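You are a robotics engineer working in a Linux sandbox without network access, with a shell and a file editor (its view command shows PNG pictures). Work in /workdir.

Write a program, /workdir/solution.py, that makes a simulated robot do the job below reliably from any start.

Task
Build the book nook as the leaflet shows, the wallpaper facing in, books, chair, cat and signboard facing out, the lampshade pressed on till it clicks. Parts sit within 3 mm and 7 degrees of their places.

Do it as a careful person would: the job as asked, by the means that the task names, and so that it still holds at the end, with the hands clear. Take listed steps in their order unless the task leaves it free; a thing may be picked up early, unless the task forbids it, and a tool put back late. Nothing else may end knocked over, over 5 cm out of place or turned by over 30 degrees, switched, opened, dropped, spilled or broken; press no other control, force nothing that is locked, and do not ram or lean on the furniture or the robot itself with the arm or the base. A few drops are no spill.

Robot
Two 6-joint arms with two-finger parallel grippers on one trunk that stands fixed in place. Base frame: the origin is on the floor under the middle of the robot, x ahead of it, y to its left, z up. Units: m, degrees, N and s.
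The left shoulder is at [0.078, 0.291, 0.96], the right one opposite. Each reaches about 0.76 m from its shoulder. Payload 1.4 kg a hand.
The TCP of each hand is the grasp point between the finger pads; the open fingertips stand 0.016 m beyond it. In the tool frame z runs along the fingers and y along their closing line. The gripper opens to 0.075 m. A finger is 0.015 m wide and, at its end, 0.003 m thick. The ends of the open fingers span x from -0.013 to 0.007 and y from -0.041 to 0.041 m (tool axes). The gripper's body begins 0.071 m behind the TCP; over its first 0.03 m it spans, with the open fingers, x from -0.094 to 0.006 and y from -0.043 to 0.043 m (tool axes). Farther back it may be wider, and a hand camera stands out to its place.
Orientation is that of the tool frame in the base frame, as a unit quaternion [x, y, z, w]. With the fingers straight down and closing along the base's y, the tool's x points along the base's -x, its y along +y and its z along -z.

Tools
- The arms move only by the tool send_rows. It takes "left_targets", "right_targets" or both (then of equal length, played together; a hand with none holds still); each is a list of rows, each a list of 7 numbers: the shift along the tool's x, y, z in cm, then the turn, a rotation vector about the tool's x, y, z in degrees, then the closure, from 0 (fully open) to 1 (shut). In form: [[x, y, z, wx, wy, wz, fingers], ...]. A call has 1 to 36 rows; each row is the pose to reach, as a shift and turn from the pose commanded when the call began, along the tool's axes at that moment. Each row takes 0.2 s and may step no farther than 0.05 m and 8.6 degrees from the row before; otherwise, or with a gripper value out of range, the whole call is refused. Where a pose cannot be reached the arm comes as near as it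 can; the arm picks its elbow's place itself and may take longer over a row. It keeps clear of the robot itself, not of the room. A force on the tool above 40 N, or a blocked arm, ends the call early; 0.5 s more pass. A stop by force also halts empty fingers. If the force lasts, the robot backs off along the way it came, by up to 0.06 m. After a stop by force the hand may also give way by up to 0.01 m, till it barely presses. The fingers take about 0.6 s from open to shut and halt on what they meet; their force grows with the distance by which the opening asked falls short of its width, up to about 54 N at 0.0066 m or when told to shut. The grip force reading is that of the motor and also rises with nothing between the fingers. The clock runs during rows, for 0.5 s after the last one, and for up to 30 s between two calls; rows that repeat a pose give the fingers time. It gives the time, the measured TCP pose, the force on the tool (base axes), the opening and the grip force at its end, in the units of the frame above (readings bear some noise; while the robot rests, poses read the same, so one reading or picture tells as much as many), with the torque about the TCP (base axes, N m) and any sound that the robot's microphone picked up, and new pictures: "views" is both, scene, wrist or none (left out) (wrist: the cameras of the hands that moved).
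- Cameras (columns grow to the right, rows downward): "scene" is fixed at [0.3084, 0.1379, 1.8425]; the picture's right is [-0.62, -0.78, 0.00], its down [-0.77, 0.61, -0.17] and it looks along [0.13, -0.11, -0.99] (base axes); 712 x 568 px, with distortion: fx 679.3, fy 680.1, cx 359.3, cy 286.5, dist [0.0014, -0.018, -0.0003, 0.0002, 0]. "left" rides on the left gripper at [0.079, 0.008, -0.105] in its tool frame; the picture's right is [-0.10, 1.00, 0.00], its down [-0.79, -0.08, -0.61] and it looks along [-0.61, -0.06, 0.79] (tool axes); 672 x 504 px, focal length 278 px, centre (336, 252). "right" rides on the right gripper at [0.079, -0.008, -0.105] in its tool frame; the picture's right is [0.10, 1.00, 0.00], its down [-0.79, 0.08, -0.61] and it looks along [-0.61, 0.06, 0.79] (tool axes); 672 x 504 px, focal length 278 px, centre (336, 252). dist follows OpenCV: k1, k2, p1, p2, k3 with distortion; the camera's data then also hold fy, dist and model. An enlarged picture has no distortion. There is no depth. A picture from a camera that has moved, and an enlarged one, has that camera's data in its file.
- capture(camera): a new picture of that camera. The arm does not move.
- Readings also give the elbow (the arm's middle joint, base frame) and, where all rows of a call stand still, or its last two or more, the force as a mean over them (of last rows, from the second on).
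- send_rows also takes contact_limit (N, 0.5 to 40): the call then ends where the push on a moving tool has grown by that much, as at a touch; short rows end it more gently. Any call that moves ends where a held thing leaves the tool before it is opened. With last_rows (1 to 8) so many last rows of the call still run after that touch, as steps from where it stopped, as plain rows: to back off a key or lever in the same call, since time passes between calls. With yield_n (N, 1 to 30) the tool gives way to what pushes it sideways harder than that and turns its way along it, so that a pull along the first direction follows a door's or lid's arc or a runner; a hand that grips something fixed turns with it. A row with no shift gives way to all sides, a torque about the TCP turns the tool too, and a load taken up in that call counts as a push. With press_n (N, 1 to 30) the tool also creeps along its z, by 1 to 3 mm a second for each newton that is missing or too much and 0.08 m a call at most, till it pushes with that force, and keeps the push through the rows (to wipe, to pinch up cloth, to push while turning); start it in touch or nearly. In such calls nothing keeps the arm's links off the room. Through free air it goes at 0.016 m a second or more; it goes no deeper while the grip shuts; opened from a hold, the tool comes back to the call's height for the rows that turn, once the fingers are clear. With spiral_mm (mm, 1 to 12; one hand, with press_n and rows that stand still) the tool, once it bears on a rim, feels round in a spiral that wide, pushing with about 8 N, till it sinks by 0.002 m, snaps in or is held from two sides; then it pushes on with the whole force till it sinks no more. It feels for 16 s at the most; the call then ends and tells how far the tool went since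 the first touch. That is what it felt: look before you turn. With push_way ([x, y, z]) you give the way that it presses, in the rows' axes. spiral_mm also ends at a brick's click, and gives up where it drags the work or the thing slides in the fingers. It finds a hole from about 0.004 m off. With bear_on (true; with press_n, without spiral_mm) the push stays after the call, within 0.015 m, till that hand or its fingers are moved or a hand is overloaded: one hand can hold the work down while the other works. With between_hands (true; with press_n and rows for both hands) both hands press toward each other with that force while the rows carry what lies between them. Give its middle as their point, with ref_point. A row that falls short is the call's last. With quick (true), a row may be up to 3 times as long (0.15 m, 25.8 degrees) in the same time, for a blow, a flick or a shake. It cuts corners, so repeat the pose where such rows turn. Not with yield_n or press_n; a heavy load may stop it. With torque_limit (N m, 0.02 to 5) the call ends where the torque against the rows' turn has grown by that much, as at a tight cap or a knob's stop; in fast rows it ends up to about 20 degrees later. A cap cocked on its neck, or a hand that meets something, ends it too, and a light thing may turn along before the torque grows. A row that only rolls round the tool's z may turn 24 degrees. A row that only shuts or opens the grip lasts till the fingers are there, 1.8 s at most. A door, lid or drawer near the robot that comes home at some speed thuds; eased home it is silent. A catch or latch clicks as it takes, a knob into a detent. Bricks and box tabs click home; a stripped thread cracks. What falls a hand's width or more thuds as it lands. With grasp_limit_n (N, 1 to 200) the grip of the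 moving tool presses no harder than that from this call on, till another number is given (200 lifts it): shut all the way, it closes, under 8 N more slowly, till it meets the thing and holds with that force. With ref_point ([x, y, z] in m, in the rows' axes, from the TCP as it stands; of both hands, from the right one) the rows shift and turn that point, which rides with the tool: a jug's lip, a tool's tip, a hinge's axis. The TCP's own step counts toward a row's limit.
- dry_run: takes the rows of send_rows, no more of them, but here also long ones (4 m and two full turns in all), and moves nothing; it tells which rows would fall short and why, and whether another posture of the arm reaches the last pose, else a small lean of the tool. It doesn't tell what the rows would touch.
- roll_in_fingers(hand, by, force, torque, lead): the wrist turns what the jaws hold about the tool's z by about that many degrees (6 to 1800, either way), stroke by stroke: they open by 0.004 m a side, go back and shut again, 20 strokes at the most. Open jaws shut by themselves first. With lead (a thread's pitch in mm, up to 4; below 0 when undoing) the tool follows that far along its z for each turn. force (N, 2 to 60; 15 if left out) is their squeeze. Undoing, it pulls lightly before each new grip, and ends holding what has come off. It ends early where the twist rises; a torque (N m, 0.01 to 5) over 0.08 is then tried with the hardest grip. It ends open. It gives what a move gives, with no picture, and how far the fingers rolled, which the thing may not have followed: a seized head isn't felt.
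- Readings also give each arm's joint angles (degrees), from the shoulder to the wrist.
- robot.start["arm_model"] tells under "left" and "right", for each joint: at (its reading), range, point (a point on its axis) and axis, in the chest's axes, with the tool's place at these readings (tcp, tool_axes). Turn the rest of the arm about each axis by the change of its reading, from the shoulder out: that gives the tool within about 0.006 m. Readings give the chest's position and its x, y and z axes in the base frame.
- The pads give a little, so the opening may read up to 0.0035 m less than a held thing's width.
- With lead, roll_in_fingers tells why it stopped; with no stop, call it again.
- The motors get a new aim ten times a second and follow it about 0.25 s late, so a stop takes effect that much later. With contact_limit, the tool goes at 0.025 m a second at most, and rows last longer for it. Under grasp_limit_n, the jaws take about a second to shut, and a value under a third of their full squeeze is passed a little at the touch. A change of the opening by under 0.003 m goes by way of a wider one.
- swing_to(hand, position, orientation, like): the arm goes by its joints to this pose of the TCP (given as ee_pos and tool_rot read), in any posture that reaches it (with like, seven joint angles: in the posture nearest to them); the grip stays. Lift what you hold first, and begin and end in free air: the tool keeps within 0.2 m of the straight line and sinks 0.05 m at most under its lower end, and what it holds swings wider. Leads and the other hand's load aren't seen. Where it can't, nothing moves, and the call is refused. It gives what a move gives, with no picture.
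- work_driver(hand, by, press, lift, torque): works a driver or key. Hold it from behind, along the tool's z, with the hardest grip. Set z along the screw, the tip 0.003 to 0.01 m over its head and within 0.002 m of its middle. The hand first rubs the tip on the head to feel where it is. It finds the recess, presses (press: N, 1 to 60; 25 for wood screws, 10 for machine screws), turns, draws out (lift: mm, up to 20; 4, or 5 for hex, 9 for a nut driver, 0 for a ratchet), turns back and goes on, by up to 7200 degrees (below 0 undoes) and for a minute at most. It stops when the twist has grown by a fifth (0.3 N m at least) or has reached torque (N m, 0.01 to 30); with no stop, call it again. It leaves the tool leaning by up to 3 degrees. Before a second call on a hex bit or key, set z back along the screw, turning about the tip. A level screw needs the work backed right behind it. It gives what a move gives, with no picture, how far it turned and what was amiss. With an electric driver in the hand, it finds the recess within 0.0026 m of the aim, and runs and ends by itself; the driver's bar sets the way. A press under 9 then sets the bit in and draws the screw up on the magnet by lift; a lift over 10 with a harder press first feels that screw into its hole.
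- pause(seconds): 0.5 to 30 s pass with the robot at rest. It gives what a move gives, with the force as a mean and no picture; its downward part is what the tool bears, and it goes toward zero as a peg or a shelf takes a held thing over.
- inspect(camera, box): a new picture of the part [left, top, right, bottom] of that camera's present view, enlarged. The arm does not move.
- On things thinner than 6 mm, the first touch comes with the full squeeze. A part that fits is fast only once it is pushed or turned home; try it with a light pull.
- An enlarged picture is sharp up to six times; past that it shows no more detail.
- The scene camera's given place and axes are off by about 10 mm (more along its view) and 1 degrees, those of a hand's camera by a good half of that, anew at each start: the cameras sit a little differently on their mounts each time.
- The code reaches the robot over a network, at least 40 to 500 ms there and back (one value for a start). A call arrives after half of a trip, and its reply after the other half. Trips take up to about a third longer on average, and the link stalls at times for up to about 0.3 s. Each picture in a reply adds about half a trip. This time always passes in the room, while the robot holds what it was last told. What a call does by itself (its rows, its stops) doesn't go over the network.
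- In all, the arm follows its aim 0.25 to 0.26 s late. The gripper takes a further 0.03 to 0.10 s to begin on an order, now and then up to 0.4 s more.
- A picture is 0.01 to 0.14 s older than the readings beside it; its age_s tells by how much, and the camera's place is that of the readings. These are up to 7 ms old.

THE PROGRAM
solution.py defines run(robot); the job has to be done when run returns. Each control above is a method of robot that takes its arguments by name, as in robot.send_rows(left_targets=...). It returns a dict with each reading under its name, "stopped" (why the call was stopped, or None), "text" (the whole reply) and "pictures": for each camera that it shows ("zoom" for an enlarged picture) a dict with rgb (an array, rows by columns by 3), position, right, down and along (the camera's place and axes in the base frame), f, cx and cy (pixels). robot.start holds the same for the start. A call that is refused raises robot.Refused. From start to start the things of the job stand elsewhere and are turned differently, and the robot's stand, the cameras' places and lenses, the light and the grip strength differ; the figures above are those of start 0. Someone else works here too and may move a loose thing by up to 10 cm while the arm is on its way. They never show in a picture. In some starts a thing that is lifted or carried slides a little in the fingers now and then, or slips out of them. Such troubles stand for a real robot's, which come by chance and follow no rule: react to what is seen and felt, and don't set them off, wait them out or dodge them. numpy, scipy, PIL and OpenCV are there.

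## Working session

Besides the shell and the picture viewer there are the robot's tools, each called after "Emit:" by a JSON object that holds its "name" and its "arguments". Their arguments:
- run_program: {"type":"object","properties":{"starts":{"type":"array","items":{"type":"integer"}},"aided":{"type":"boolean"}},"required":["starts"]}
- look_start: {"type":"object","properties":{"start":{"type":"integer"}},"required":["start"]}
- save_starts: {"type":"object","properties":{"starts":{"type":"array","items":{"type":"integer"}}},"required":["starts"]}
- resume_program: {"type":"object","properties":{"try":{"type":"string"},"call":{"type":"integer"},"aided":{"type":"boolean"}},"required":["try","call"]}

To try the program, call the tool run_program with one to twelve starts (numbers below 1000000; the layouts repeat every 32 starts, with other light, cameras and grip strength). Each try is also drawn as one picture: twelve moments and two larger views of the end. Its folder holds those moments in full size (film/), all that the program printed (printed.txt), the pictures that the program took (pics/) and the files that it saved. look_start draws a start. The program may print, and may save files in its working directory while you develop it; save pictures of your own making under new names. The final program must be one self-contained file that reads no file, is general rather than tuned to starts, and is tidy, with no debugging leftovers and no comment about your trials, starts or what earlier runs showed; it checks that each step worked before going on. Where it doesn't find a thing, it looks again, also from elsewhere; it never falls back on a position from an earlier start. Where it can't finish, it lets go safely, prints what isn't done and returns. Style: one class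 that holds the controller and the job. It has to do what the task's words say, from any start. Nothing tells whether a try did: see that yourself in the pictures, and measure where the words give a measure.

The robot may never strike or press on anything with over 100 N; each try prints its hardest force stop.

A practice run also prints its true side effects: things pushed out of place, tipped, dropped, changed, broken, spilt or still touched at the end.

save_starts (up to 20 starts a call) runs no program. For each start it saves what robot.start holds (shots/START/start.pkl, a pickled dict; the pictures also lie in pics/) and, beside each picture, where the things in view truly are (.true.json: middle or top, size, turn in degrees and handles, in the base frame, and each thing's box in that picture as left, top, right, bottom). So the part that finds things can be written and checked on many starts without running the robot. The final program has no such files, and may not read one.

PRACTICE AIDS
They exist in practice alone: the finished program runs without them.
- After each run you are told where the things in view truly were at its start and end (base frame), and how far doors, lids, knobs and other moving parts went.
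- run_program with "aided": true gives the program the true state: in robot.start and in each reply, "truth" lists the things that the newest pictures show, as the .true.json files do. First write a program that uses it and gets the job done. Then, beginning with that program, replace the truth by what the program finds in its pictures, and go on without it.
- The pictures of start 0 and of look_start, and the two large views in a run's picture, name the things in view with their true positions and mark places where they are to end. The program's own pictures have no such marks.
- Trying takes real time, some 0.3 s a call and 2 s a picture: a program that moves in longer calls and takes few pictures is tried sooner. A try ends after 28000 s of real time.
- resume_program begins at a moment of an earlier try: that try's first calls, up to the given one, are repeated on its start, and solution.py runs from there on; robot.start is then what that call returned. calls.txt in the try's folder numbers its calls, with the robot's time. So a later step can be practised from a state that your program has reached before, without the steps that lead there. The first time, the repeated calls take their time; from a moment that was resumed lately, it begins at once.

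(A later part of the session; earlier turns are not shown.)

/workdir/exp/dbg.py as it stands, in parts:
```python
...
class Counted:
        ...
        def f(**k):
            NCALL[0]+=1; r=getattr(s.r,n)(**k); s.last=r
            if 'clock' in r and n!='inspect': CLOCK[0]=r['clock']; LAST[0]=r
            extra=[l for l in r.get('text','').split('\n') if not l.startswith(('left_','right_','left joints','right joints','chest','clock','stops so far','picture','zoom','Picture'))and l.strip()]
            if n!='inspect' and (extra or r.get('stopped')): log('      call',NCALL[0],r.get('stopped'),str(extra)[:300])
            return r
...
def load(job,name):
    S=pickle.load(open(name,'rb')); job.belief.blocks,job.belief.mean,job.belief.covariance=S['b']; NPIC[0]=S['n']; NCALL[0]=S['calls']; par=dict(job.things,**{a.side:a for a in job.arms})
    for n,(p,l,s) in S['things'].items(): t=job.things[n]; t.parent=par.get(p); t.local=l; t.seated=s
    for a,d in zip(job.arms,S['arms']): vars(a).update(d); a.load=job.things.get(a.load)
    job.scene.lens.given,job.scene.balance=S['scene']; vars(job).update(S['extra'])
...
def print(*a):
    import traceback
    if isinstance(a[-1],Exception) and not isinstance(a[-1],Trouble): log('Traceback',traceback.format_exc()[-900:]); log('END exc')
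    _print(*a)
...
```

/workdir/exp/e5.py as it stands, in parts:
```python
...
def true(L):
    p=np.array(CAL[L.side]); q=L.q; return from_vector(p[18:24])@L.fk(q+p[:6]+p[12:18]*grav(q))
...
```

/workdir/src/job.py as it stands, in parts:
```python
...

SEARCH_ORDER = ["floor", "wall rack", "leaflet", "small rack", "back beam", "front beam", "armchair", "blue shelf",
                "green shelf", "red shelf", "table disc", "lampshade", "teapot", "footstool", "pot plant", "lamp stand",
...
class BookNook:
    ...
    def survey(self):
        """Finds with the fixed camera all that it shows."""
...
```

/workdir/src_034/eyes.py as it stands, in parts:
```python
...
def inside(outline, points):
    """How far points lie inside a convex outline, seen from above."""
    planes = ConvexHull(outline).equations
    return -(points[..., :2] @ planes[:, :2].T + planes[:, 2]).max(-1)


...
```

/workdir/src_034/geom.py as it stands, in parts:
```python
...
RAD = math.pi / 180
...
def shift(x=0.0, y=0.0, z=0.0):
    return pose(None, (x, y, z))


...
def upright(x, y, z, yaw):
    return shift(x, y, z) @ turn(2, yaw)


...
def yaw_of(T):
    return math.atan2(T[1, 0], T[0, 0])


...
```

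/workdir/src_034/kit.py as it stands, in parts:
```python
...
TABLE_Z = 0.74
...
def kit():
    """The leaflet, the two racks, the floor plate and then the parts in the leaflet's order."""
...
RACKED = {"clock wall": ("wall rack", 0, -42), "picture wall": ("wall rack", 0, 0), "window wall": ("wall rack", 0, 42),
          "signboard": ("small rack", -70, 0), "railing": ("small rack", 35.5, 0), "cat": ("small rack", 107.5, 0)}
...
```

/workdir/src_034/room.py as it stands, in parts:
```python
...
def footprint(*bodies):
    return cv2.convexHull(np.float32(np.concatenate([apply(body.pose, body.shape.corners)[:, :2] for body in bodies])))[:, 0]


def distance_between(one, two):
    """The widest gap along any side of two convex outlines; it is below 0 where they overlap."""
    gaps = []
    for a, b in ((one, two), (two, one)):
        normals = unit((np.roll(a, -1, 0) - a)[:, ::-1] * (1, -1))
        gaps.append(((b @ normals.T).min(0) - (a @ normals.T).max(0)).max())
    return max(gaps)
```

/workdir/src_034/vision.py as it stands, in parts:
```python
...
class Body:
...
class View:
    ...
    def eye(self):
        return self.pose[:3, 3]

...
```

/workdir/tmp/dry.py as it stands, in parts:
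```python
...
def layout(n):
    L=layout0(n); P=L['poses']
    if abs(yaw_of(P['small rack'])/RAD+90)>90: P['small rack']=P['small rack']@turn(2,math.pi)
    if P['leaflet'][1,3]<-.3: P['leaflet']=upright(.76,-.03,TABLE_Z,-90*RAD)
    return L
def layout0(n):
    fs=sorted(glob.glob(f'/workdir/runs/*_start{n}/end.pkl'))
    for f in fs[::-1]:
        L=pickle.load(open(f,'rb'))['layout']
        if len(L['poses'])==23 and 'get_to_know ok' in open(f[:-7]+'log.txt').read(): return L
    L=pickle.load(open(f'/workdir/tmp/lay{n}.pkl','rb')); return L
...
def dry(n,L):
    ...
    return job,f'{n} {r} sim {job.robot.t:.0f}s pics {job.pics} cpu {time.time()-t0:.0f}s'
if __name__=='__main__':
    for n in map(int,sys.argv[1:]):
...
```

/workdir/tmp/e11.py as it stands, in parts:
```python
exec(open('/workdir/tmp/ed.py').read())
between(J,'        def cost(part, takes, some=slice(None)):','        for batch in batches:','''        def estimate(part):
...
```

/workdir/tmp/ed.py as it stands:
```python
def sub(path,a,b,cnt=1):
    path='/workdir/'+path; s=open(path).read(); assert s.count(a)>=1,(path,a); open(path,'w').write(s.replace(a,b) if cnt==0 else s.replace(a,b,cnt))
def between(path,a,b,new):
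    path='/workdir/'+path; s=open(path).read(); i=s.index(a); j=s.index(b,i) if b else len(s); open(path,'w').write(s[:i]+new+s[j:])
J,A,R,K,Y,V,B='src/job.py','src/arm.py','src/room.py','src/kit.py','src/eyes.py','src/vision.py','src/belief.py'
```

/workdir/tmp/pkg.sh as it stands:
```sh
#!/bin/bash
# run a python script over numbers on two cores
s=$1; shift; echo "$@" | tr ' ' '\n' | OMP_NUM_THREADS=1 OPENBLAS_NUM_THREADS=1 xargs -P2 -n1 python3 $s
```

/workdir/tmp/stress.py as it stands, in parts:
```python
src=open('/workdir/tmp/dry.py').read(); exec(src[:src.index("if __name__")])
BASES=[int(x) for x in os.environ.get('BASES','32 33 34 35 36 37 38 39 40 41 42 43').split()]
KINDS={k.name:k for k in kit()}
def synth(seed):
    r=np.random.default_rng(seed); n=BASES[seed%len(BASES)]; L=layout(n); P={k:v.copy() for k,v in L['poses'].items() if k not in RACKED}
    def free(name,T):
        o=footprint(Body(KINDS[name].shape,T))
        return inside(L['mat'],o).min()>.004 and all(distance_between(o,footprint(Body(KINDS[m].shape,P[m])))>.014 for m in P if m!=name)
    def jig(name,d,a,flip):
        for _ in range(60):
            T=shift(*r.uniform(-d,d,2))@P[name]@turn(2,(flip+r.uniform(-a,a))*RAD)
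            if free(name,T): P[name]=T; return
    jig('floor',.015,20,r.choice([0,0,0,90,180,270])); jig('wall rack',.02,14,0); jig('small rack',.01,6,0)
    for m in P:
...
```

```bash
cd /workdir && grep -l "lay{" tmp/*.py; cat tmp/new.py; for f in $(grep -l "dump.*lay{" tmp/*.py); do echo "--- $f"; cat $f; done; ls shots
```

```text
tmp/dry.py
tmp/t10.py
tmp/t6.py
tmp/t9.py
import sys,pickle,time,glob,json,os
for f in ['geom','vision','kit','belief','arm','room','eyes','job']: exec(compile(open(f'/workdir/src/{f}.py').read(),f'/workdir/src/{f}.py','exec'))
sys.path.insert(0,'/workdir/tmp'); from mont import mont
np.set_printoptions(precision=2,suppress=True,linewidth=170)
class Fake:
    def __init__(s,n): s.start=pickle.load(open(f'/workdir/shots/{n}/start.pkl','rb'))
class Scene:
    """offline robot with scene zooms from tiles"""
    def __init__(s,n,run='012'):
        s.D=D=pickle.load(open(f'/workdir/runs/{run}_start{n}/D.pkl','rb')); s.start=D['start']; s.truth=D['start']['truth']; s.calls=0
        W=D['whole']; h,w=W['rgb'].shape[:2]; s.big=np.zeros((4*h,4*w,3),np.uint8); base=View(W)
        for b,p,_ in D['tiles']:
            v=View(p); xs,ys=np.meshgrid(np.arange(4*b[0],4*b[2]),np.arange(4*b[1],4*b[3]))
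            px=v.project(base.eye+base.rays(np.stack([(xs+.5)/4-.5,(ys+.5)/4-.5],-1))).astype(np.float32)
            s.big[ys,xs]=cv2.remap(p['rgb'],px[...,0],px[...,1],cv2.INTER_LINEAR,borderMode=cv2.BORDER_REPLICATE)
    def inspect(s,camera,box):
        s.calls+=1; W=dict(s.D['whole']); h,w=W['rgb'].shape[:2]; k=w/(box[2]-box[0])
        if k>1.01:
            M=np.array([[4/k,0,4*box[0]+2/k-.5],[0,4/k,4*box[1]+2/k-.5]]); src=s.big if k>3 else cv2.GaussianBlur(s.big,(0,0),1.6/k)
            W.update(rgb=cv2.warpAffine(src,M,(w,h),flags=cv2.INTER_CUBIC|cv2.WARP_INVERSE_MAP,borderMode=cv2.BORDER_REPLICATE),f=W['f']*k,cx=(W['cx']-box[0])*k,cy=(W['cy']-box[1])*k)
        return {'pictures':{'zoom':W}}
--- tmp/t10.py
exec(open('/workdir/tmp/new.py').read())
# correct the scene-camera layouts with the truth
for n in (32,33,34,35,38,40,41,43):
    L=pickle.load(open(f'tmp/lay{n}.pkl','rb')); tr=pickle.load(open(f'runs/012_start{n}/D.pkl','rb'))['start']['truth']
    if L.get('fixed'): continue
    A,B=[],[]
    for t in tr:
        nm=t['name'][6:]
        if nm in L['poses']: A.append([*L['poses'][nm][:2,3],1]); B.append(t['centre'][:2])
    M=np.linalg.lstsq(np.array(A),np.array(B),rcond=None)[0]; print(n,len(A),np.abs(np.array(A)@M-B).max().round(4),(np.array(A)@M-np.array(A)[:,:2]).mean(0)*1e3)
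    for k,T in L['poses'].items(): L['poses'][k]=upright(*np.r_[T[:2,3],1]@M,T[2,3],yaw_of(T)+(M[0,1]-M[1,0])/2)
    L['mat']=np.c_[L['mat'],np.ones(len(L['mat']))]@M; L['fixed']=1; pickle.dump(L,open(f'tmp/lay{n}.pkl','wb'))
--- tmp/t6.py
exec(open('/workdir/tmp/new.py').read())
_r=BookNook.recognise
def rec(self,eye,view,thing,at):
    r=_r(self,eye,view,thing,at); line.append(f'{thing.name[:7]} {100*r[0]:.0f}'); return r
BookNook.recognise=rec; BookNook.hands=lambda s:[]
ims=[]
for n in map(int,sys.argv[1:]):
    s=Scene(n); job=BookNook(s); line=[]; t0=time.time(); job.survey(); v=job.picture(job.scene)
    im=v.rgb[:,:,::-1].copy()
    for t in job.things.values():
        if t.known:
            for u in np.int32(visible_edges(v,[t.body],job.bodies([t]),900)[1]+.5): im[u[1],u[0]]=(255,255,0)
            cv2.putText(im,t.name[:7],tuple(np.int32(v.project(t.pose[:3,3])+(5,-8)).tolist()),0,.35,(0,0,255))
    print(n,' | '.join(line),f'{time.time()-t0:.0f}s','MISSING',[t.name for t in job.things.values() if not t.known]); ims.append(im)
    pickle.dump(dict(mat=job.mat,poses={t.name:t.pose for t in job.things.values() if t.known}),open(f'/workdir/tmp/lay{n}.pkl','wb'))
mont(ims,f'/workdir/tmp/a{sys.argv[1]}.png',2)
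0
1
10
11
14
15
16
17
18
19
2
20
21
3
32
33
34
35
36
37
38
39
4
40
41
42
43
5
6
7
8
9
```

```bash
cd /workdir && python3 - <<'EOF'
import json,cv2,numpy as np
for n in range(14,22):
    seen={}
    for c in ('scene','left','right'):
        T=json.load(open(f'shots/{n}/pics/000_{c}.true.json'))
        T=T if isinstance(T,list) else T.get('things',T)
        for t in T: seen[(t['name'],tuple(np.round(t['centre'],3)))]=t
    print(n,len(seen),[k[0][6:] for k in seen])
print(t)
ims=[cv2.imread(f'shots/{n}/pics/000_scene.png') for n in range(14,22)]
for i,n in zip(ims,range(14,22)): cv2.putText(i,str(n),(5,25),0,.9,(0,255,255),2)
cv2.imwrite('tmp/a.png',np.vstack([np.hstack([cv2.resize(i,(712,568)) for i in r]) for r in (ims[:2],ims[2:4])]))
cv2.imwrite('tmp/b.png',np.vstack([np.hstack([cv2.resize(i,(712,568)) for i in r]) for r in (ims[4:6],ims[6:])]))
EOF
```

```text
14 16 ['floor', 'bookshelf', 'bookshelf', 'bookshelf', 'armchair', 'pot plant', 'lamp stand', 'footstool', 'table leg', 'table disc', 'teapot', 'window wall', 'picture wall', 'clock wall', 'signboard', 'railing']
15 16 ['floor', 'bookshelf', 'bookshelf', 'bookshelf', 'armchair', 'pot plant', 'lamp stand', 'footstool', 'table leg', 'table disc', 'teapot', 'window wall', 'picture wall', 'clock wall', 'signboard', 'railing']
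16 16 ['floor', 'bookshelf', 'bookshelf', 'bookshelf', 'armchair', 'pot plant', 'lamp stand', 'footstool', 'table leg', 'table disc', 'teapot', 'window wall', 'picture wall', 'clock wall', 'signboard', 'railing']
17 16 ['floor', 'bookshelf', 'bookshelf', 'bookshelf', 'armchair', 'pot plant', 'lamp stand', 'footstool', 'table leg', 'table disc', 'teapot', 'window wall', 'picture wall', 'clock wall', 'signboard', 'railing']
18 16 ['floor', 'bookshelf', 'bookshelf', 'bookshelf', 'armchair', 'pot plant', 'lamp stand', 'footstool', 'table leg', 'table disc', 'teapot', 'window wall', 'picture wall', 'clock wall', 'signboard', 'railing']
19 16 ['floor', 'bookshelf', 'bookshelf', 'bookshelf', 'armchair', 'pot plant', 'lamp stand', 'footstool', 'table leg', 'table disc', 'teapot', 'window wall', 'picture wall', 'clock wall', 'signboard', 'railing']
20 16 ['floor', 'bookshelf', 'bookshelf', 'bookshelf', 'armchair', 'lamp stand', 'footstool', 'table leg', 'table disc', 'teapot', 'window wall', 'picture wall', 'clock wall', 'signboard', 'railing', 'cat']
21 16 ['floor', 'bookshelf', 'bookshelf', 'bookshelf', 'armchair', 'pot plant', 'lamp stand', 'footstool', 'table leg', 'table disc', 'teapot', 'window wall', 'picture wall', 'clock wall', 'signboard', 'railing']
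{'name': 'model railing', 'centre': [0.392, 0.317, 0.762], 'size': [0.056, 0.005, 0.035], 'yaw': -82.0, 'tilt': 0, 'foot_top_z': [0.745, 0.78], 'box': [630, 207, 672, 225]}
```

View /workdir/tmp/a.png

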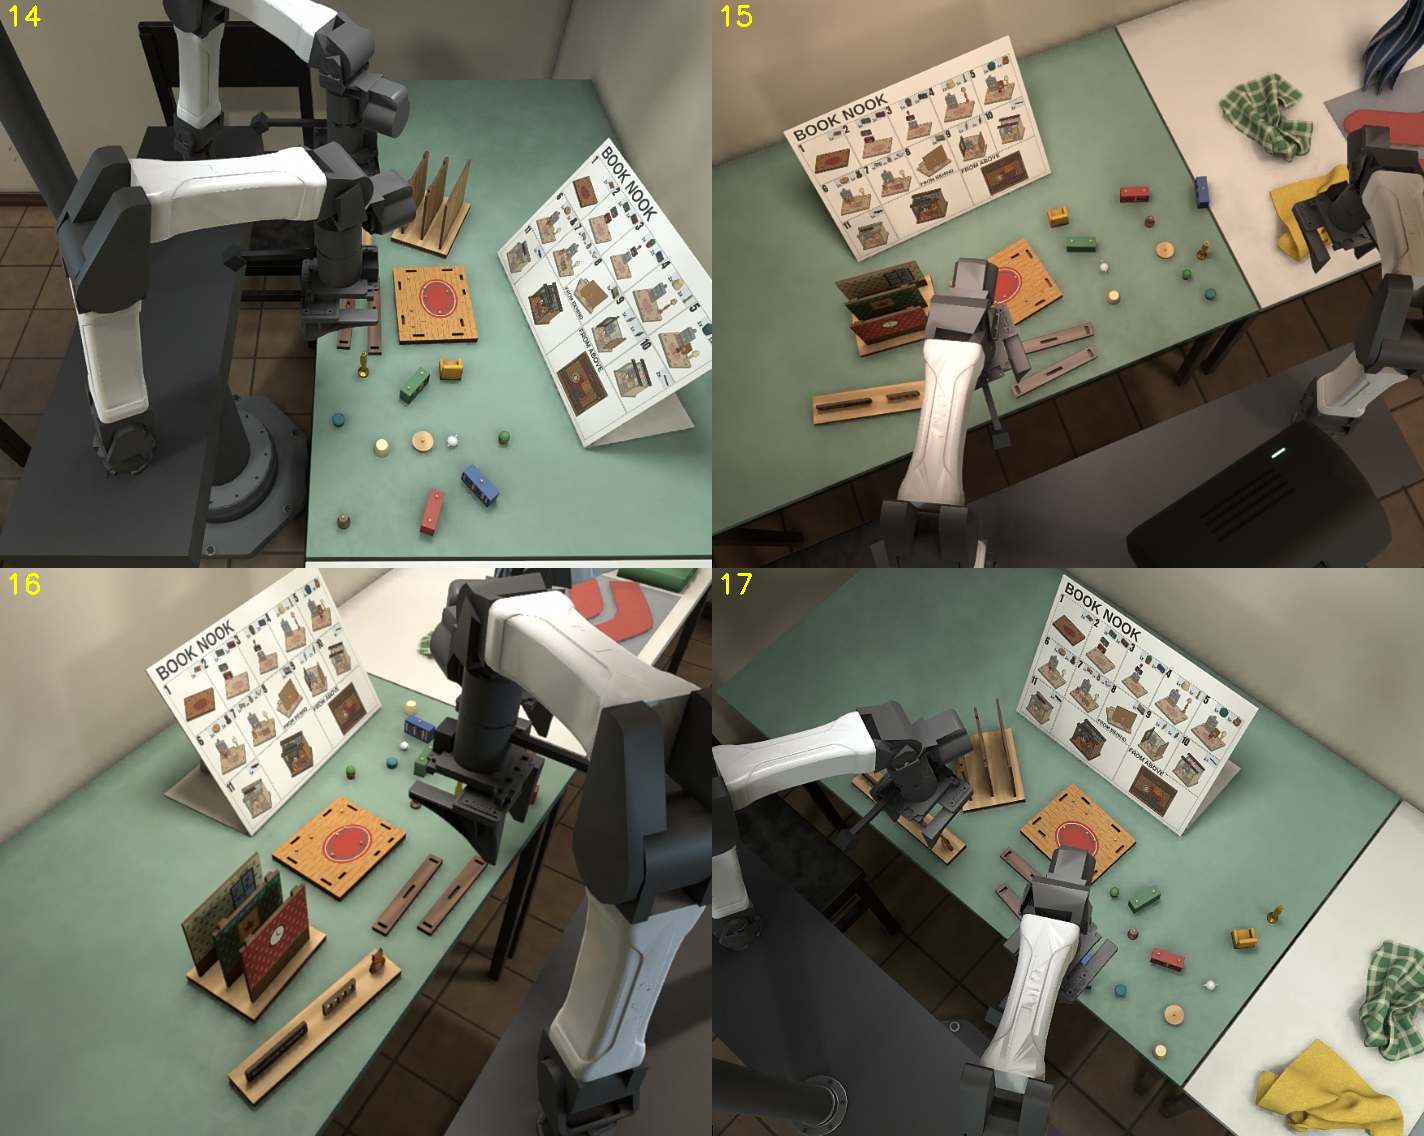

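View /workdir/tmp/b.png

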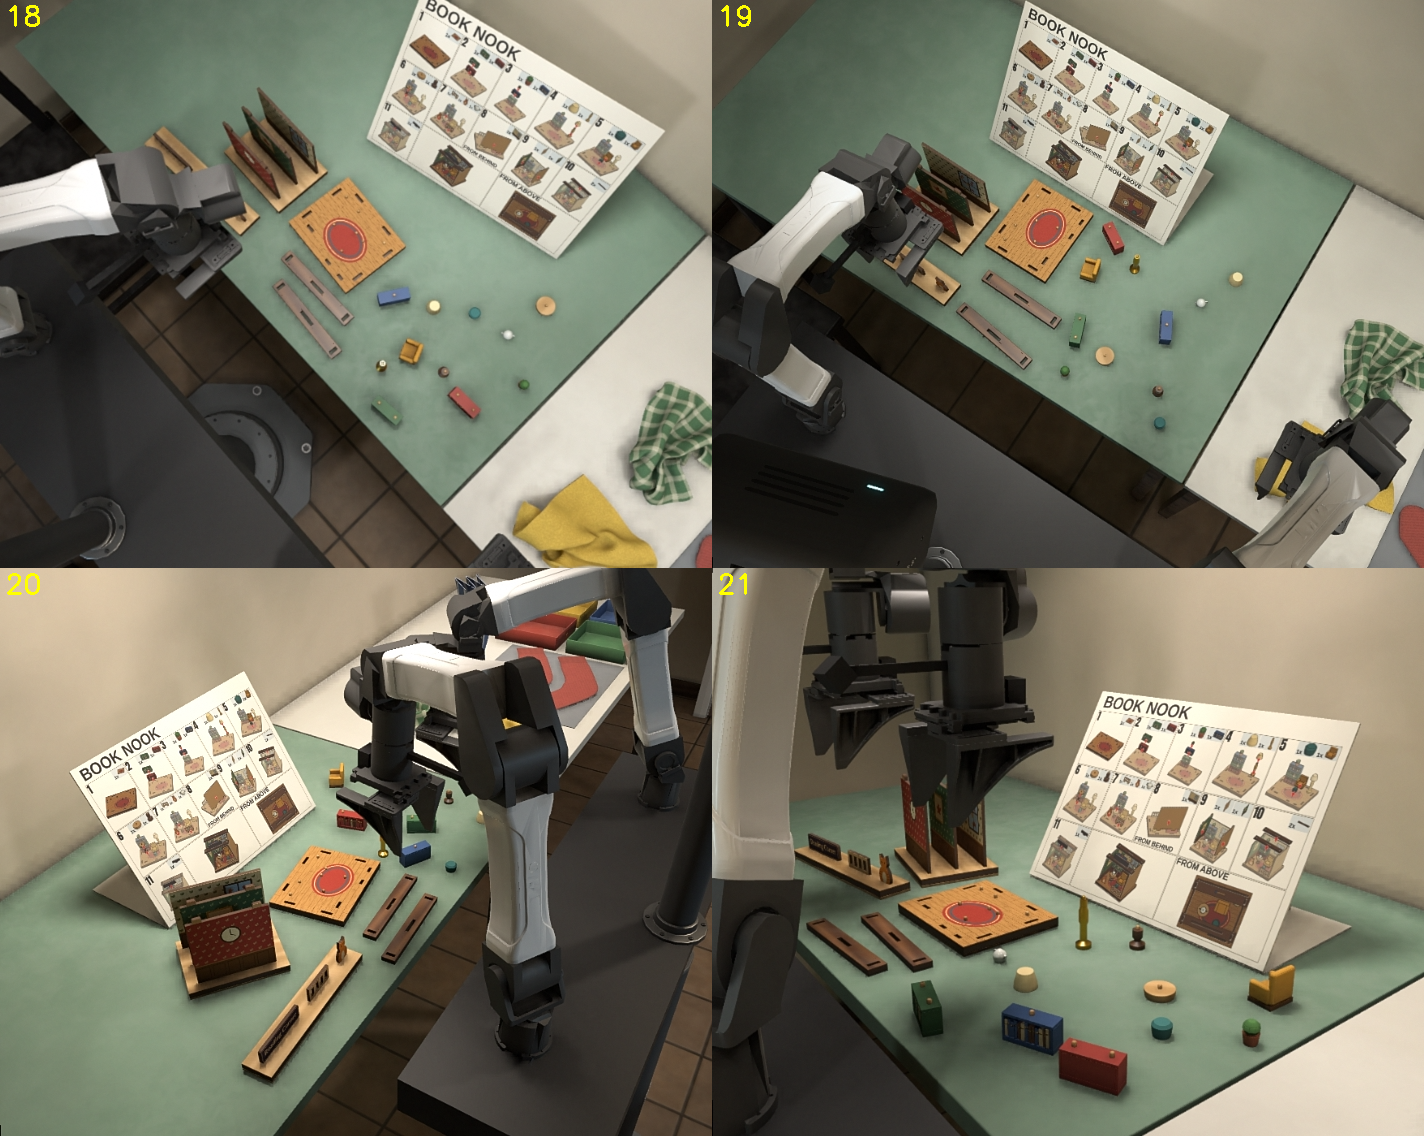

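```bash
cd /workdir && cat > tmp/t11.py <<'EOF'
exec(open('/workdir/tmp/new.py').read())
class Start(Scene):
    def __init__(s,n):
        s.start=pickle.load(open(f'/workdir/shots/{n}/start.pkl','rb')); W=s.start['pictures']['scene']; s.D=dict(whole=W); s.calls=0
        s.big=cv2.resize(W['rgb'],None,fx=4,fy=4,interpolation=cv2.INTER_CUBIC)
def truth(n):
    seen={}
    for c in ('scene','left','right'):
        T=json.load(open(f'/workdir/shots/{n}/pics/000_{c}.true.json')); T=T if isinstance(T,list) else T.get('things',T)
        for t in T: seen.setdefault((t['name'],tuple(np.round(t['centre'],3))),t)
    return list(seen.values())
if __name__=='__main__':
  for n in map(int,sys.argv[1:]):
    s=Start(n); job=BookNook(s); job.survey(); F={t.name:t.pose for t in job.things.values() if t.known}; P={}; shelves=['red shelf','green shelf','blue shelf']
    for t in truth(n):
        nm=t['name'][6:]; nm=shelves.pop(0) if nm=='bookshelf' else nm; P[nm]=upright(*t['centre'][:2],TABLE_Z,t['yaw']*RAD)
    P['wall rack']=P['picture wall']; P['small rack']=P['signboard']@shift(.07)
    A=np.array([[*F[m][:2,3],1] for m in P if m in F]); B=np.array([P[m][:2,3] for m in P if m in F]); ok=np.linalg.norm(A[:,:2]-B-np.median(A[:,:2]-B,0),axis=1)<.02
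    M=np.linalg.lstsq(A[ok],B[ok],rcond=None)[0]; bad=[m for m,o in zip([m for m in P if m in F],ok) if not o]
    for m,T in F.items():
        if m not in P and m not in RACKED: P[m]=upright(*np.r_[T[:2,3],1]@M,T[2,3],yaw_of(T)+(M[0,1]-M[1,0])/2)
    mat=np.c_[job.mat,np.ones(len(job.mat))]@M
    print(n,'wrong',bad,'unfound',[m for m in job.things if m not in F],'MISSING',[m for m in job.things if m not in P and m not in RACKED])
    P.update({m:np.eye(4) for m in RACKED}); pickle.dump(dict(mat=mat,poses=P),open(f'/workdir/tmp/lay{n}.pkl','wb'))
EOF
tmp/pkg.sh tmp/t11.py $(seq 14 21)
cat > tmp/q40.py <<'EOF'
src=open('/workdir/tmp/dry.py').read(); exec(src[:src.index("if __name__")])
for n in [*range(32,44),*range(12,22)]:
    L=layout0(n); P=L['poses']; f=lambda m:'%4.0f %4.0f %4.0f'%(P[m][0,3]*1e3,P[m][1,3]*1e3,yaw_of(P[m])/RAD) if m in P else '   -    -    -'
    X=np.array([T[:2,3] for m,T in P.items() if m not in RACKED and not m.endswith(('rack','beam','floor','leaflet'))])*1e3
    print(n,*[m[:5]+' '+f(m)+' |' for m in('floor','wall rack','small rack','back beam','front beam','leaflet')],X.min(0).round(),X.max(0).round())
EOF
python3 tmp/q40.py
```

```text
32 floor  561  117  -87 | wall   572  314 -101 | small  421  380  -84 | back   450  118   90 | front  400   86   97 | leafl  743  132  -92 | [ 418. -242.] [688. 109.]
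33 floor  581  -18 -174 | wall   608  225  -91 | small  456  221  -79 | back   457  -38   92 | front  378  -30   91 | leafl  619 -454 -179 | [ 388. -408.] [ 644. -158.]
34 floor  550   90  -91 | wall   621  300  -72 | small  489  376  -92 | back   379   90   87 | front  443  102   93 | leafl  757  123  -98 | [ 367. -313.] [699. -42.]
35 floor  465  106 -178 | wall   461  319  -77 | small  315  306  -91 | back   340   69   91 | front  293   51   96 | leafl  650   54  -91 | [ 262. -297.] [597.  25.]
36 floor  497   83  110 | wall   488  302  -73 | small  348  337  -93 | back   349   98   74 | front  265  110   91 | leafl  639   30  -94 | [ 279. -285.] [542. -65.]
37 floor  522   30  -89 | wall   530  249  -73 | small  394  294  -97 | back   355  -20   81 | front  412   32   91 | leafl  717  -16 -100 | [ 368. -384.] [706. -94.]
38 floor  570  140 -102 | wall   579  406  -66 | small  440  438  -89 | back   453  142   92 | front  400  140   86 | leafl  750   49  -85 | [ 380. -231.] [694. 147.]
39 floor  549   40  -69 | wall   494  250  -82 | small  359  304  -93 | back   417   32   93 | front  354   49   85 | leafl  722   70  -85 | [ 348. -362.] [603. -93.]
40 floor  555  124  -95 | wall   538  374  -90 | small  410  391   86 | back   411  142   87 | front  452  124   88 | leafl  719    7  -87 | [ 365. -269.] [744. 279.]
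41 floor  515   57  -86 | wall   488  263  -87 | small  380  327  -88 | back   329  108   93 | front  383   88   85 | leafl  686  -60  -90 | [ 367. -301.] [637. 241.]
42 floor  503   14  -90 | wall   556  237  -94 | small  424  250  -80 | back   394    1   85 | front  336   26   83 | leafl  676   18  -93 | [ 342. -338.] [625.  76.]
43 floor  555  109  -92 | wall   541  305  -95 | small  395  378  -89 | back   398  114   83 | front  453  114   90 | leafl  766  162  -95 | [ 432. -259.] [685. 284.]
12 floor  494   65  147 | wall   459  325  -67 | small  315  339  -80 | back   353   98   93 | front  290  -14   93 | leafl  677   63  -78 | [ 343. -330.] [582. -42.]
13 floor  459  134  -87 | wall   432  389  -87 | small  305  366  -83 | back   302  120   92 | front  353  105   89 | leafl  673  105  -89 | [ 292. -217.] [612. 177.]Traceback (most recent call last):
Traceback (most recent call last):
  File "/workdir/tmp/t11.py", line 14, in <module>
    s=Start(n); job=BookNook(s); job.survey(); F={t.name:t.pose for t in job.things.values() if t.known}; P={}; shelves=['red shelf','green shelf','blue shelf']
                    ~~~~~~~~^^^
  File "/workdir/tmp/t11.py", line 14, in <module>
    s=Start(n); job=BookNook(s); job.survey(); F={t.name:t.pose for t in job.things.values() if t.known}; P={}; shelves=['red shelf','green shelf','blue shelf']
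                    ~~~~~~~~^^^
  File "/workdir/src/job.py", line 32, in __init__
    self.clicked, self.setbacks = False, (Trouble, robot.Refused, ValueError)
                                                   ^^^^^^^^^^^^^
  File "/workdir/src/job.py", line 32, in __init__
    self.clicked, self.setbacks = False, (Trouble, robot.Refused, ValueError)
                                                   ^^^^^^^^^^^^^
AttributeError: 'Start' object has no attribute 'Refused'
AttributeError: 'Start' object has no attribute 'Refused'
Traceback (most recent call last):
  File "/workdir/tmp/t11.py", line 14, in <module>
    s=Start(n); job=BookNook(s); job.survey(); F={t.name:t.pose for t in job.things.values() if t.known}; P={}; shelves=['red shelf','green shelf','blue shelf']
                    ~~~~~~~~^^^
  File "/workdir/src/job.py", line 32, in __init__
    self.clicked, self.setbacks = False, (Trouble, robot.Refused, ValueError)
                                                   ^^^^^^^^^^^^^
AttributeError: 'Start' object has no attribute 'Refused'
Traceback (most recent call last):
  File "/workdir/tmp/t11.py", line 14, in <module>
    s=Start(n); job=BookNook(s); job.survey(); F={t.name:t.pose for t in job.things.values() if t.known}; P={}; shelves=['red shelf','green shelf','blue shelf']
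                    ~~~~~~~~^^^
  File "/workdir/src/job.py", line 32, in __init__
    self.clicked, self.setbacks = False, (Trouble, robot.Refused, ValueError)
                                                   ^^^^^^^^^^^^^
AttributeError: 'Start' object has no attribute 'Refused'
Traceback (most recent call last):
  File "/workdir/tmp/t11.py", line 14, in <module>
    s=Start(n); job=BookNook(s); job.survey(); F={t.name:t.pose for t in job.things.values() if t.known}; P={}; shelves=['red shelf','green shelf','blue shelf']
                    ~~~~~~~~^^^
  File "/workdir/src/job.py", line 32, in __init__
    self.clicked, self.setbacks = False, (Trouble, robot.Refused, ValueError)
                                                   ^^^^^^^^^^^^^
AttributeError: 'Start' object has no attribute 'Refused'
Traceback (most recent call last):
  File "/workdir/tmp/t11.py", line 14, in <module>
    s=Start(n); job=BookNook(s); job.survey(); F={t.name:t.pose for t in job.things.values() if t.known}; P={}; shelves=['red shelf','green shelf','blue shelf']
                    ~~~~~~~~^^^
  File "/workdir/src/job.py", line 32, in __init__
    self.clicked, self.setbacks = False, (Trouble, robot.Refused, ValueError)
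                                                   ^^^^^^^^^^^^^
AttributeError: 'Start' object has no attribute 'Refused'
Traceback (most recent call last):
Traceback (most recent call last):
  File "/workdir/tmp/t11.py", line 14, in <module>
    s=Start(n); job=BookNook(s); job.survey(); F={t.name:t.pose for t in job.things.values() if t.known}; P={}; shelves=['red shelf','green shelf','blue shelf']
                    ~~~~~~~~^^^
  File "/workdir/src/job.py", line 32, in __init__
    self.clicked, self.setbacks = False, (Trouble, robot.Refused, ValueError)
                                                   ^^^^^^^^^^^^^
  File "/workdir/tmp/t11.py", line 14, in <module>
    s=Start(n); job=BookNook(s); job.survey(); F={t.name:t.pose for t in job.things.values() if t.known}; P={}; shelves=['red shelf','green shelf','blue shelf']
                    ~~~~~~~~^^^
  File "/workdir/src/job.py", line 32, in __init__
    self.clicked, self.setbacks = False, (Trouble, robot.Refused, ValueError)
                                                   ^^^^^^^^^^^^^
AttributeError: 'Start' object has no attribute 'Refused'
AttributeError: 'Start' object has no attribute 'Refused'
Traceback (most recent call last):
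  File "/workdir/tmp/q40.py", line 3, in <module>
    L=layout0(n); P=L['poses']; f=lambda m:'%4.0f %4.0f %4.0f'%(P[m][0,3]*1e3,P[m][1,3]*1e3,yaw_of(P[m])/RAD) if m in P else '   -    -    -'
  File "<string>", line 37, in layout0
FileNotFoundError: [Errno 2] No such file or directory: '/workdir/tmp/lay14.pkl'
```

```bash
cd /workdir && sed -i 's/^class Start(Scene):/class Start(Scene):\n    Refused=KeyError/' tmp/t11.py && tmp/pkg.sh tmp/t11.py $(seq 14 21) 2>&1 | tail -20; python3 tmp/q40.py | tail -8
```

```text
Traceback (most recent call last):
  File "/workdir/tmp/t11.py", line 19, in <module>
    A=np.array([[*F[m][:2,3],1] for m in P if m in F]); B=np.array([P[m][:2,3] for m in P if m in F]); ok=np.linalg.norm(A[:,:2]-B-np.median(A[:,:2]-B,0),axis=1)<.02
                                                                                                                         ~^^^^^^
IndexError: too many indices for array: array is 1-dimensional, but 2 were indexed
Traceback (most recent call last):
  File "/workdir/tmp/t11.py", line 19, in <module>
    A=np.array([[*F[m][:2,3],1] for m in P if m in F]); B=np.array([P[m][:2,3] for m in P if m in F]); ok=np.linalg.norm(A[:,:2]-B-np.median(A[:,:2]-B,0),axis=1)<.02
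                                                                                                                         ~^^^^^^
IndexError: too many indices for array: array is 1-dimensional, but 2 were indexed
Traceback (most recent call last):
  File "/workdir/tmp/t11.py", line 19, in <module>
    A=np.array([[*F[m][:2,3],1] for m in P if m in F]); B=np.array([P[m][:2,3] for m in P if m in F]); ok=np.linalg.norm(A[:,:2]-B-np.median(A[:,:2]-B,0),axis=1)<.02
                                                                                                                         ~^^^^^^
IndexError: too many indices for array: array is 1-dimensional, but 2 were indexed
Traceback (most recent call last):
  File "/workdir/tmp/t11.py", line 19, in <module>
    A=np.array([[*F[m][:2,3],1] for m in P if m in F]); B=np.array([P[m][:2,3] for m in P if m in F]); ok=np.linalg.norm(A[:,:2]-B-np.median(A[:,:2]-B,0),axis=1)<.02
                                                                                                                         ~^^^^^^
IndexError: too many indices for array: array is 1-dimensional, but 2 were indexed
38 floor  570  140 -102 | wall   579  406  -66 | small  440  438  -89 | back   453  142   92 | front  400  140   86 | leafl  750   49  -85 | [ 380. -231.] [694. 147.]
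39 floor  549   40  -69 | wall   494  250  -82 | small  359  304  -93 | back   417   32   93 | front  354   49   85 | leafl  722   70  -85 | [ 348. -362.] [603. -93.]
40 floor  555  124  -95 | wall   538  374  -90 | small  410  391   86 | back   411  142   87 | front  452  124   88 | leafl  719    7  -87 | [ 365. -269.] [744. 279.]
41 floor  515   57  -86 | wall   488  263  -87 | small  380  327  -88 | back   329  108   93 | front  383   88   85 | leafl  686  -60  -90 | [ 367. -301.] [637. 241.]
42 floor  503   14  -90 | wall   556  237  -94 | small  424  250  -80 | back   394    1   85 | front  336   26   83 | leafl  676   18  -93 | [ 342. -338.] [625.  76.]
43 floor  555  109  -92 | wall   541  305  -95 | small  395  378  -89 | back   398  114   83 | front  453  114   90 | leafl  766  162  -95 | [ 432. -259.] [685. 284.]
12 floor  494   65  147 | wall   459  325  -67 | small  315  339  -80 | back   353   98   93 | front  290  -14   93 | leafl  677   63  -78 | [ 343. -330.] [582. -42.]
13 floor  459  134  -87 | wall   432  389  -87 | small  305  366  -83 | back   302  120   92 | front  353  105   89 | leafl  673  105  -89 | [ 292. -217.] [612. 177.]Traceback (most recent call last):
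  File "/workdir/tmp/q40.py", line 3, in <module>
    L=layout0(n); P=L['poses']; f=lambda m:'%4.0f %4.0f %4.0f'%(P[m][0,3]*1e3,P[m][1,3]*1e3,yaw_of(P[m])/RAD) if m in P else '   -    -    -'
  File "<string>", line 37, in layout0
FileNotFoundError: [Errno 2] No such file or directory: '/workdir/tmp/lay14.pkl'
```

```bash
cd /workdir && python3 - <<'EOF' 2>&1 | tail -20
import sys; sys.argv=['x']
src=open('/workdir/tmp/t11.py').read(); exec(src[:src.index("if __name__")])
s=Start(18); job=BookNook(s); W=s.D['whole']; print({k:(v if k!='rgb' else (v.shape,v.dtype)) for k,v in W.items()})
job.survey(); print(job.mat, [t.name for t in job.things.values() if t.known], s.calls)
EOF
sed -n 1,60p src/vision.py
```

```text
 [ 0.35 -0.36]
 [ 0.34 -0.36]
 [ 0.34 -0.35]
 [ 0.34 -0.28]
 [ 0.34 -0.14]
 [ 0.34  0.03]
 [ 0.35  0.57]
 [ 0.35  0.68]
 [ 0.36  0.78]
 [ 0.36  0.84]
 [ 0.36  0.85]
 [ 0.37  0.85]
 [ 0.38  0.85]
 [ 0.51  0.85]
 [ 1.01  0.36]
 [ 1.05 -0.2 ]
 [ 1.05 -0.22]
 [ 1.05 -0.31]
 [ 1.05 -0.35]
 [ 1.05 -0.37]] [] 66


# ---------------------------------------------------------------- solids and pictures

UNKNOWN = (math.nan,) * 3


class Solid:
    """A convex piece, given by its corners in mm. Its paint is a colour, or a function of place and normal."""

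    def __init__(self, corners, paint, outline=True):
        points = np.array(corners, float) * MM
        hull = ConvexHull(points)
        self.points, self.paint = points[hull.vertices], paint
        self.planes = hull.equations[np.unique(np.round(hull.equations, 5) + 0.0, axis=0, return_index=True)[1]]
        self.centre = (points.min(0) + points.max(0)) / 2
        self.radius = np.linalg.norm(points - self.centre, axis=1).max()
        edges = []
        for face, (tri, others) in enumerate(zip(hull.simplices, hull.neighbors)):
            for k, other in enumerate(others):
                n, m = hull.equations[face, :3], hull.equations[other, :3]
                if outline and other > face and n @ m < 0.9999:
                    edges.append([points[tri[k - 1]], points[tri[k - 2]], n, m])
        self.edges = np.array(edges).reshape(-1, 4, 3)

    def colours(self, points, normals):
        return self.paint(points / MM, normals) if callable(self.paint) else self.paint


def box(xs, ys, zs, paint, outline=True):
    return Solid([(x, y, z) for x in xs for y in ys for z in zs], paint, outline)


def lathe(profile, paint, at=(0, 0), sides=24, outline=True):
    """A convex solid of revolution through the (radius, height) pairs."""
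    a = np.arange(sides) * 2 * math.pi / sides
    grow = 2 / (1 + math.cos(math.pi / sides))
    return Solid([(at[0] + grow * r * c, at[1] + grow * r * s, z)
                  for r, z in profile for c, s in zip(np.cos(a), np.sin(a))], paint, outline)


def rectangle(x, y, width, height):
    return np.array([(-1, -1), (1, -1), (1, 1), (-1, 1), (-1, -1)]) * (width / 2, height / 2) + (x, y)


def ellipse(x, y, a, b):
    t = np.linspace(0, 2 * math.pi, 65)
    return np.c_[x + a * np.cos(t), y + b * np.sin(t)]


def marks(lines, axis, level, side):
    """Lines drawn on the face at this level of an axis, which looks to this side, as edges."""
    normal = side * np.eye(3)[axis]
    lines = [np.insert(np.array(line, float), axis, level, axis=1) * MM for line in lines]
    return np.array([[a, b, normal, normal] for line in lines for a, b in zip(line, line[1:])])


class Shape:
    def __init__(self, solids, *drawn):
        self.solids = solids
```

```bash
cd /workdir && python3 - <<'EOF'
exec(open('/workdir/tmp/ed.py').read())
sub('/workdir/tmp/t11.py',"W=s.start['pictures']['scene']; s.D","""W=dict(s.start['pictures']['scene'])
        if 'dist' in W:
            K0=np.array([[W['f'],0,W['cx']],[0,W.get('fy',W['f']),W['cy']],[0,0,1.]]); K1=K0.copy(); K1[1,1]=W['f']
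            W['rgb']=cv2.undistort(W['rgb'],K0,np.array(W['dist'],float),None,K1); [W.pop(k,0) for k in('dist','fy','model')]
        s.D""")
EOF
tmp/pkg.sh tmp/t11.py $(seq 14 21) 2>&1 | tail -20; python3 tmp/q40.py | tail -8
```

```text
Traceback (most recent call last):
  File "/workdir/tmp/t11.py", line 19, in <module>
    A=np.array([[*F[m][:2,3],1] for m in P if m in F]); B=np.array([P[m][:2,3] for m in P if m in F]); ok=np.linalg.norm(A[:,:2]-B-np.median(A[:,:2]-B,0),axis=1)<.02
                                                                                                                         ~^^^^^^
IndexError: too many indices for array: array is 1-dimensional, but 2 were indexed
Traceback (most recent call last):
  File "/workdir/tmp/t11.py", line 19, in <module>
    A=np.array([[*F[m][:2,3],1] for m in P if m in F]); B=np.array([P[m][:2,3] for m in P if m in F]); ok=np.linalg.norm(A[:,:2]-B-np.median(A[:,:2]-B,0),axis=1)<.02
                                                                                                                         ~^^^^^^
IndexError: too many indices for array: array is 1-dimensional, but 2 were indexed
Traceback (most recent call last):
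  File "/workdir/tmp/t11.py", line 19, in <module>
    A=np.array([[*F[m][:2,3],1] for m in P if m in F]); B=np.array([P[m][:2,3] for m in P if m in F]); ok=np.linalg.norm(A[:,:2]-B-np.median(A[:,:2]-B,0),axis=1)<.02
                                                                                                                         ~^^^^^^
IndexError: too many indices for array: array is 1-dimensional, but 2 were indexed
Traceback (most recent call last):
  File "/workdir/tmp/t11.py", line 19, in <module>
    A=np.array([[*F[m][:2,3],1] for m in P if m in F]); B=np.array([P[m][:2,3] for m in P if m in F]); ok=np.linalg.norm(A[:,:2]-B-np.median(A[:,:2]-B,0),axis=1)<.02
                                                                                                                         ~^^^^^^
IndexError: too many indices for array: array is 1-dimensional, but 2 were indexed
38 floor  570  140 -102 | wall   579  406  -66 | small  440  438  -89 | back   453  142   92 | front  400  140   86 | leafl  750   49  -85 | [ 380. -231.] [694. 147.]
39 floor  549   40  -69 | wall   494  250  -82 | small  359  304  -93 | back   417   32   93 | front  354   49   85 | leafl  722   70  -85 | [ 348. -362.] [603. -93.]
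40 floor  555  124  -95 | wall   538  374  -90 | small  410  391   86 | back   411  142   87 | front  452  124   88 | leafl  719    7  -87 | [ 365. -269.] [744. 279.]
41 floor  515   57  -86 | wall   488  263  -87 | small  380  327  -88 | back   329  108   93 | front  383   88   85 | leafl  686  -60  -90 | [ 367. -301.] [637. 241.]
42 floor  503   14  -90 | wall   556  237  -94 | small  424  250  -80 | back   394    1   85 | front  336   26   83 | leafl  676   18  -93 | [ 342. -338.] [625.  76.]
43 floor  555  109  -92 | wall   541  305  -95 | small  395  378  -89 | back   398  114   83 | front  453  114   90 | leafl  766  162  -95 | [ 432. -259.] [685. 284.]
12 floor  494   65  147 | wall   459  325  -67 | small  315  339  -80 | back   353   98   93 | front  290  -14   93 | leafl  677   63  -78 | [ 343. -330.] [582. -42.]
13 floor  459  134  -87 | wall   432  389  -87 | small  305  366  -83 | back   302  120   92 | front  353  105   89 | leafl  673  105  -89 | [ 292. -217.] [612. 177.]
Traceback (most recent call last):
  File "<stdin>", line 2, in <module>
  File "<string>", line 2, in sub
FileNotFoundError: [Errno 2] No such file or directory: '/workdir//workdir/tmp/t11.py'
Traceback (most recent call last):
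  File "/workdir/tmp/q40.py", line 3, in <module>
    L=layout0(n); P=L['poses']; f=lambda m:'%4.0f %4.0f %4.0f'%(P[m][0,3]*1e3,P[m][1,3]*1e3,yaw_of(P[m])/RAD) if m in P else '   -    -    -'
  File "<string>", line 37, in layout0
FileNotFoundError: [Errno 2] No such file or directory: '/workdir/tmp/lay14.pkl'
```

```bash
cd /workdir && python3 - <<'EOF'
exec(open('/workdir/tmp/ed.py').read())
sub('tmp/t11.py',"W=s.start['pictures']['scene']; s.D","""W=dict(s.start['pictures']['scene'])
        if 'dist' in W:
            K0=np.array([[W['f'],0,W['cx']],[0,W.get('fy',W['f']),W['cy']],[0,0,1.]]); K1=K0.copy(); K1[1,1]=W['f']
            W['rgb']=cv2.undistort(W['rgb'],K0,np.array(W['dist'],float),None,K1); [W.pop(k,0) for k in('dist','fy','model')]
        s.D""")
EOF
python3 tmp/t11.py 18 2>&1 | tail -3; grep -n "class View" -A32 src/vision.py
```

```text
18 wrong [] unfound ['red shelf', 'green shelf', 'blue shelf', 'lamp stand', 'lampshade', 'armchair', 'back beam', 'front beam'] MISSING ['lampshade', 'back beam', 'front beam']
115:class View:
116-    """A picture and the pose of its camera (x right, y down, z along the view)."""
117-
118-    def __init__(self, picture, at=None, balance=(0, 0, 0)):
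119-        self.rgb = picture["rgb"]
120-        axes = np.array([picture["right"], picture["down"], picture["along"]]).T
121-        self.given = pose(Rotation.from_matrix(axes).as_matrix(), picture["position"])
122-        self.pose = self.given if at is None else at
123-        self.f = np.array([picture["f"], picture.get("fy", picture["f"])])
124-        self.centre = np.array([picture["cx"], picture["cy"]]) - 0.5
125-        self.size = np.array(self.rgb.shape[1::-1])
126-        self.balance = np.array(balance, np.float32)
127-        self.smooth = cv2.GaussianBlur(self.rgb.astype(np.float32), (0, 0), 0.6)
128-
129-    @property
130-    def eye(self):
131-        return self.pose[:3, 3]
132-
133-    def project(self, points):
134-        c = (points - self.eye) @ self.pose[:3, :3]
135-        return c[..., :2] / np.maximum(c[..., 2:], 1e-3) * self.f + self.centre
136-
137-    def rays(self, pixels):
138-        d = (np.asarray(pixels) - self.centre) / self.f
139-        return unit(np.concatenate([d, np.ones_like(d[..., :1])], -1)) @ self.pose[:3, :3].T
140-
141-    def on_level(self, pixels, z):
142-        rays = self.rays(pixels)
143-        return self.eye + rays * (z - self.eye[2]) / rays[..., 2:]
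144-
145-    def inside(self, pixels, margin=3):
146-        return ((pixels > margin) & (pixels < self.size - 1 - margin)).all(-1)
147-
```

```bash
cd /workdir && python3 - <<'EOF'
exec(open('/workdir/tmp/ed.py').read())
sub('tmp/t11.py',"    A=np.array(","""    fx,fy=P['floor'][:2,3]; r=np.random.default_rng(n)
    A=np.array(""")
sub('tmp/t11.py',"    P.update({m:np.eye(4)","""    KINDS={k.name:k for k in kit()}
    def free(name,T):
        o=footprint(Body(KINDS[name].shape,T))
        return inside(mat,o).min()>.004 and all(distance_between(o,footprint(Body(KINDS[m].shape,P[m])))>.014 for m in P if m!=name and m not in RACKED)
    if 'leaflet' not in P or P['leaflet'][0,3]<fx+.1: P['leaflet']=upright(fx+.185,fy-.03,TABLE_Z,-90*RAD)
    for m in ('back beam','front beam','lampshade','pot plant'):
        for _ in range(3000):
            if m in P: break
            T=upright(fx-r.uniform(.1,.21),fy+r.uniform(-.03,.03),TABLE_Z,r.uniform(85,95)*RAD) if m.endswith('beam') else upright(fx+r.uniform(-.18,.1),fy-r.uniform(.12,.4),TABLE_Z,0)
            if free(m,T): P[m]=T
    P.update({m:np.eye(4)""")
EOF
tmp/pkg.sh tmp/t11.py $(seq 14 21) 2>&1 | cut -c1-250| tail -20; python3 tmp/q40.py | tail -8
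```

```text
14 wrong ['teapot'] unfound ['wall rack', 'small rack', 'red shelf', 'blue shelf', 'lampshade', 'table leg', 'railing', 'cat', 'window wall', 'picture wall', 'clock wall', 'back beam', 'front beam', 'signboard'] MISSING ['lampshade', 'back beam', 'fr
15 wrong ['teapot'] unfound ['floor', 'red shelf', 'blue shelf', 'lamp stand', 'armchair', 'front beam'] MISSING ['front beam']
16 wrong [] unfound ['red shelf', 'green shelf', 'blue shelf', 'lamp stand', 'lampshade', 'armchair', 'table leg', 'table disc'] MISSING ['lampshade']
17 wrong [] unfound ['red shelf', 'blue shelf', 'pot plant', 'armchair', 'table leg', 'teapot', 'front beam'] MISSING ['front beam']
18 wrong [] unfound ['red shelf', 'green shelf', 'blue shelf', 'lamp stand', 'lampshade', 'armchair', 'back beam', 'front beam'] MISSING ['lampshade', 'back beam', 'front beam']
19 wrong [] unfound ['small rack', 'red shelf', 'lamp stand', 'armchair', 'table leg', 'teapot', 'railing', 'cat', 'signboard'] MISSING []
20 wrong ['teapot'] unfound ['red shelf', 'green shelf', 'blue shelf', 'pot plant', 'lamp stand', 'lampshade', 'armchair', 'footstool', 'table leg', 'table disc'] MISSING ['pot plant', 'lampshade']
21 wrong [] unfound ['leaflet', 'small rack', 'red shelf', 'railing', 'cat', 'front beam', 'signboard'] MISSING ['leaflet', 'front beam']
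14 floor  513   38   92 | wall   526  251 -114 | small  379  296  -91 | back   350   53   86 | front  405   55   93 | leafl  693  -34  -80 | [ 341. -357.] [ 603. -106.]
15 floor  518   78  101 | wall   549  288  -96 | small  403  356 -104 | back   394   40   83 | front  342   97   88 | leafl  702  113  -85 | [ 360. -355.] [618. -71.]
16 floor  537   36  -94 | wall   509  272  -89 | small  379  303 -100 | back   339   15   88 | front  396   53   91 | leafl  690 -119  -88 | [ 352. -332.] [ 622. -116.]
17 floor  581   16  -95 | wall   575  241 -128 | small  407  293  -91 | back   466   17   88 | front  388   -4   91 | leafl  712   83  -91 | [ 370. -353.] [ 688. -107.]
18 floor  559   99  -95 | wall   559  296  -92 | small  434  364  -87 | back   415  112   88 | front  358   77   89 | leafl  764   10  -78 | [ 393. -310.] [727. -43.]
19 floor  564  217   -1 | wall   502  391  -92 | small  370  410  -93 | back   428  169   87 | front  342  171   82 | leafl  677  210  -92 | [ 353. -169.] [681.  89.]
20 floor  514   78  -80 | wall   545  301 -127 | small  381  328  -86 | back   334   95   94 | front  389   65   95 | leafl  689   84  -92 | [ 346. -290.] [688. -54.]
21 floor  452   78  -89 | wall   521  293 -101 | small  387  353  -82 | back   338   80   87 | front  278   60   92 | leafl  637   48  -90 | [ 287. -329.] [589. -40.]
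```

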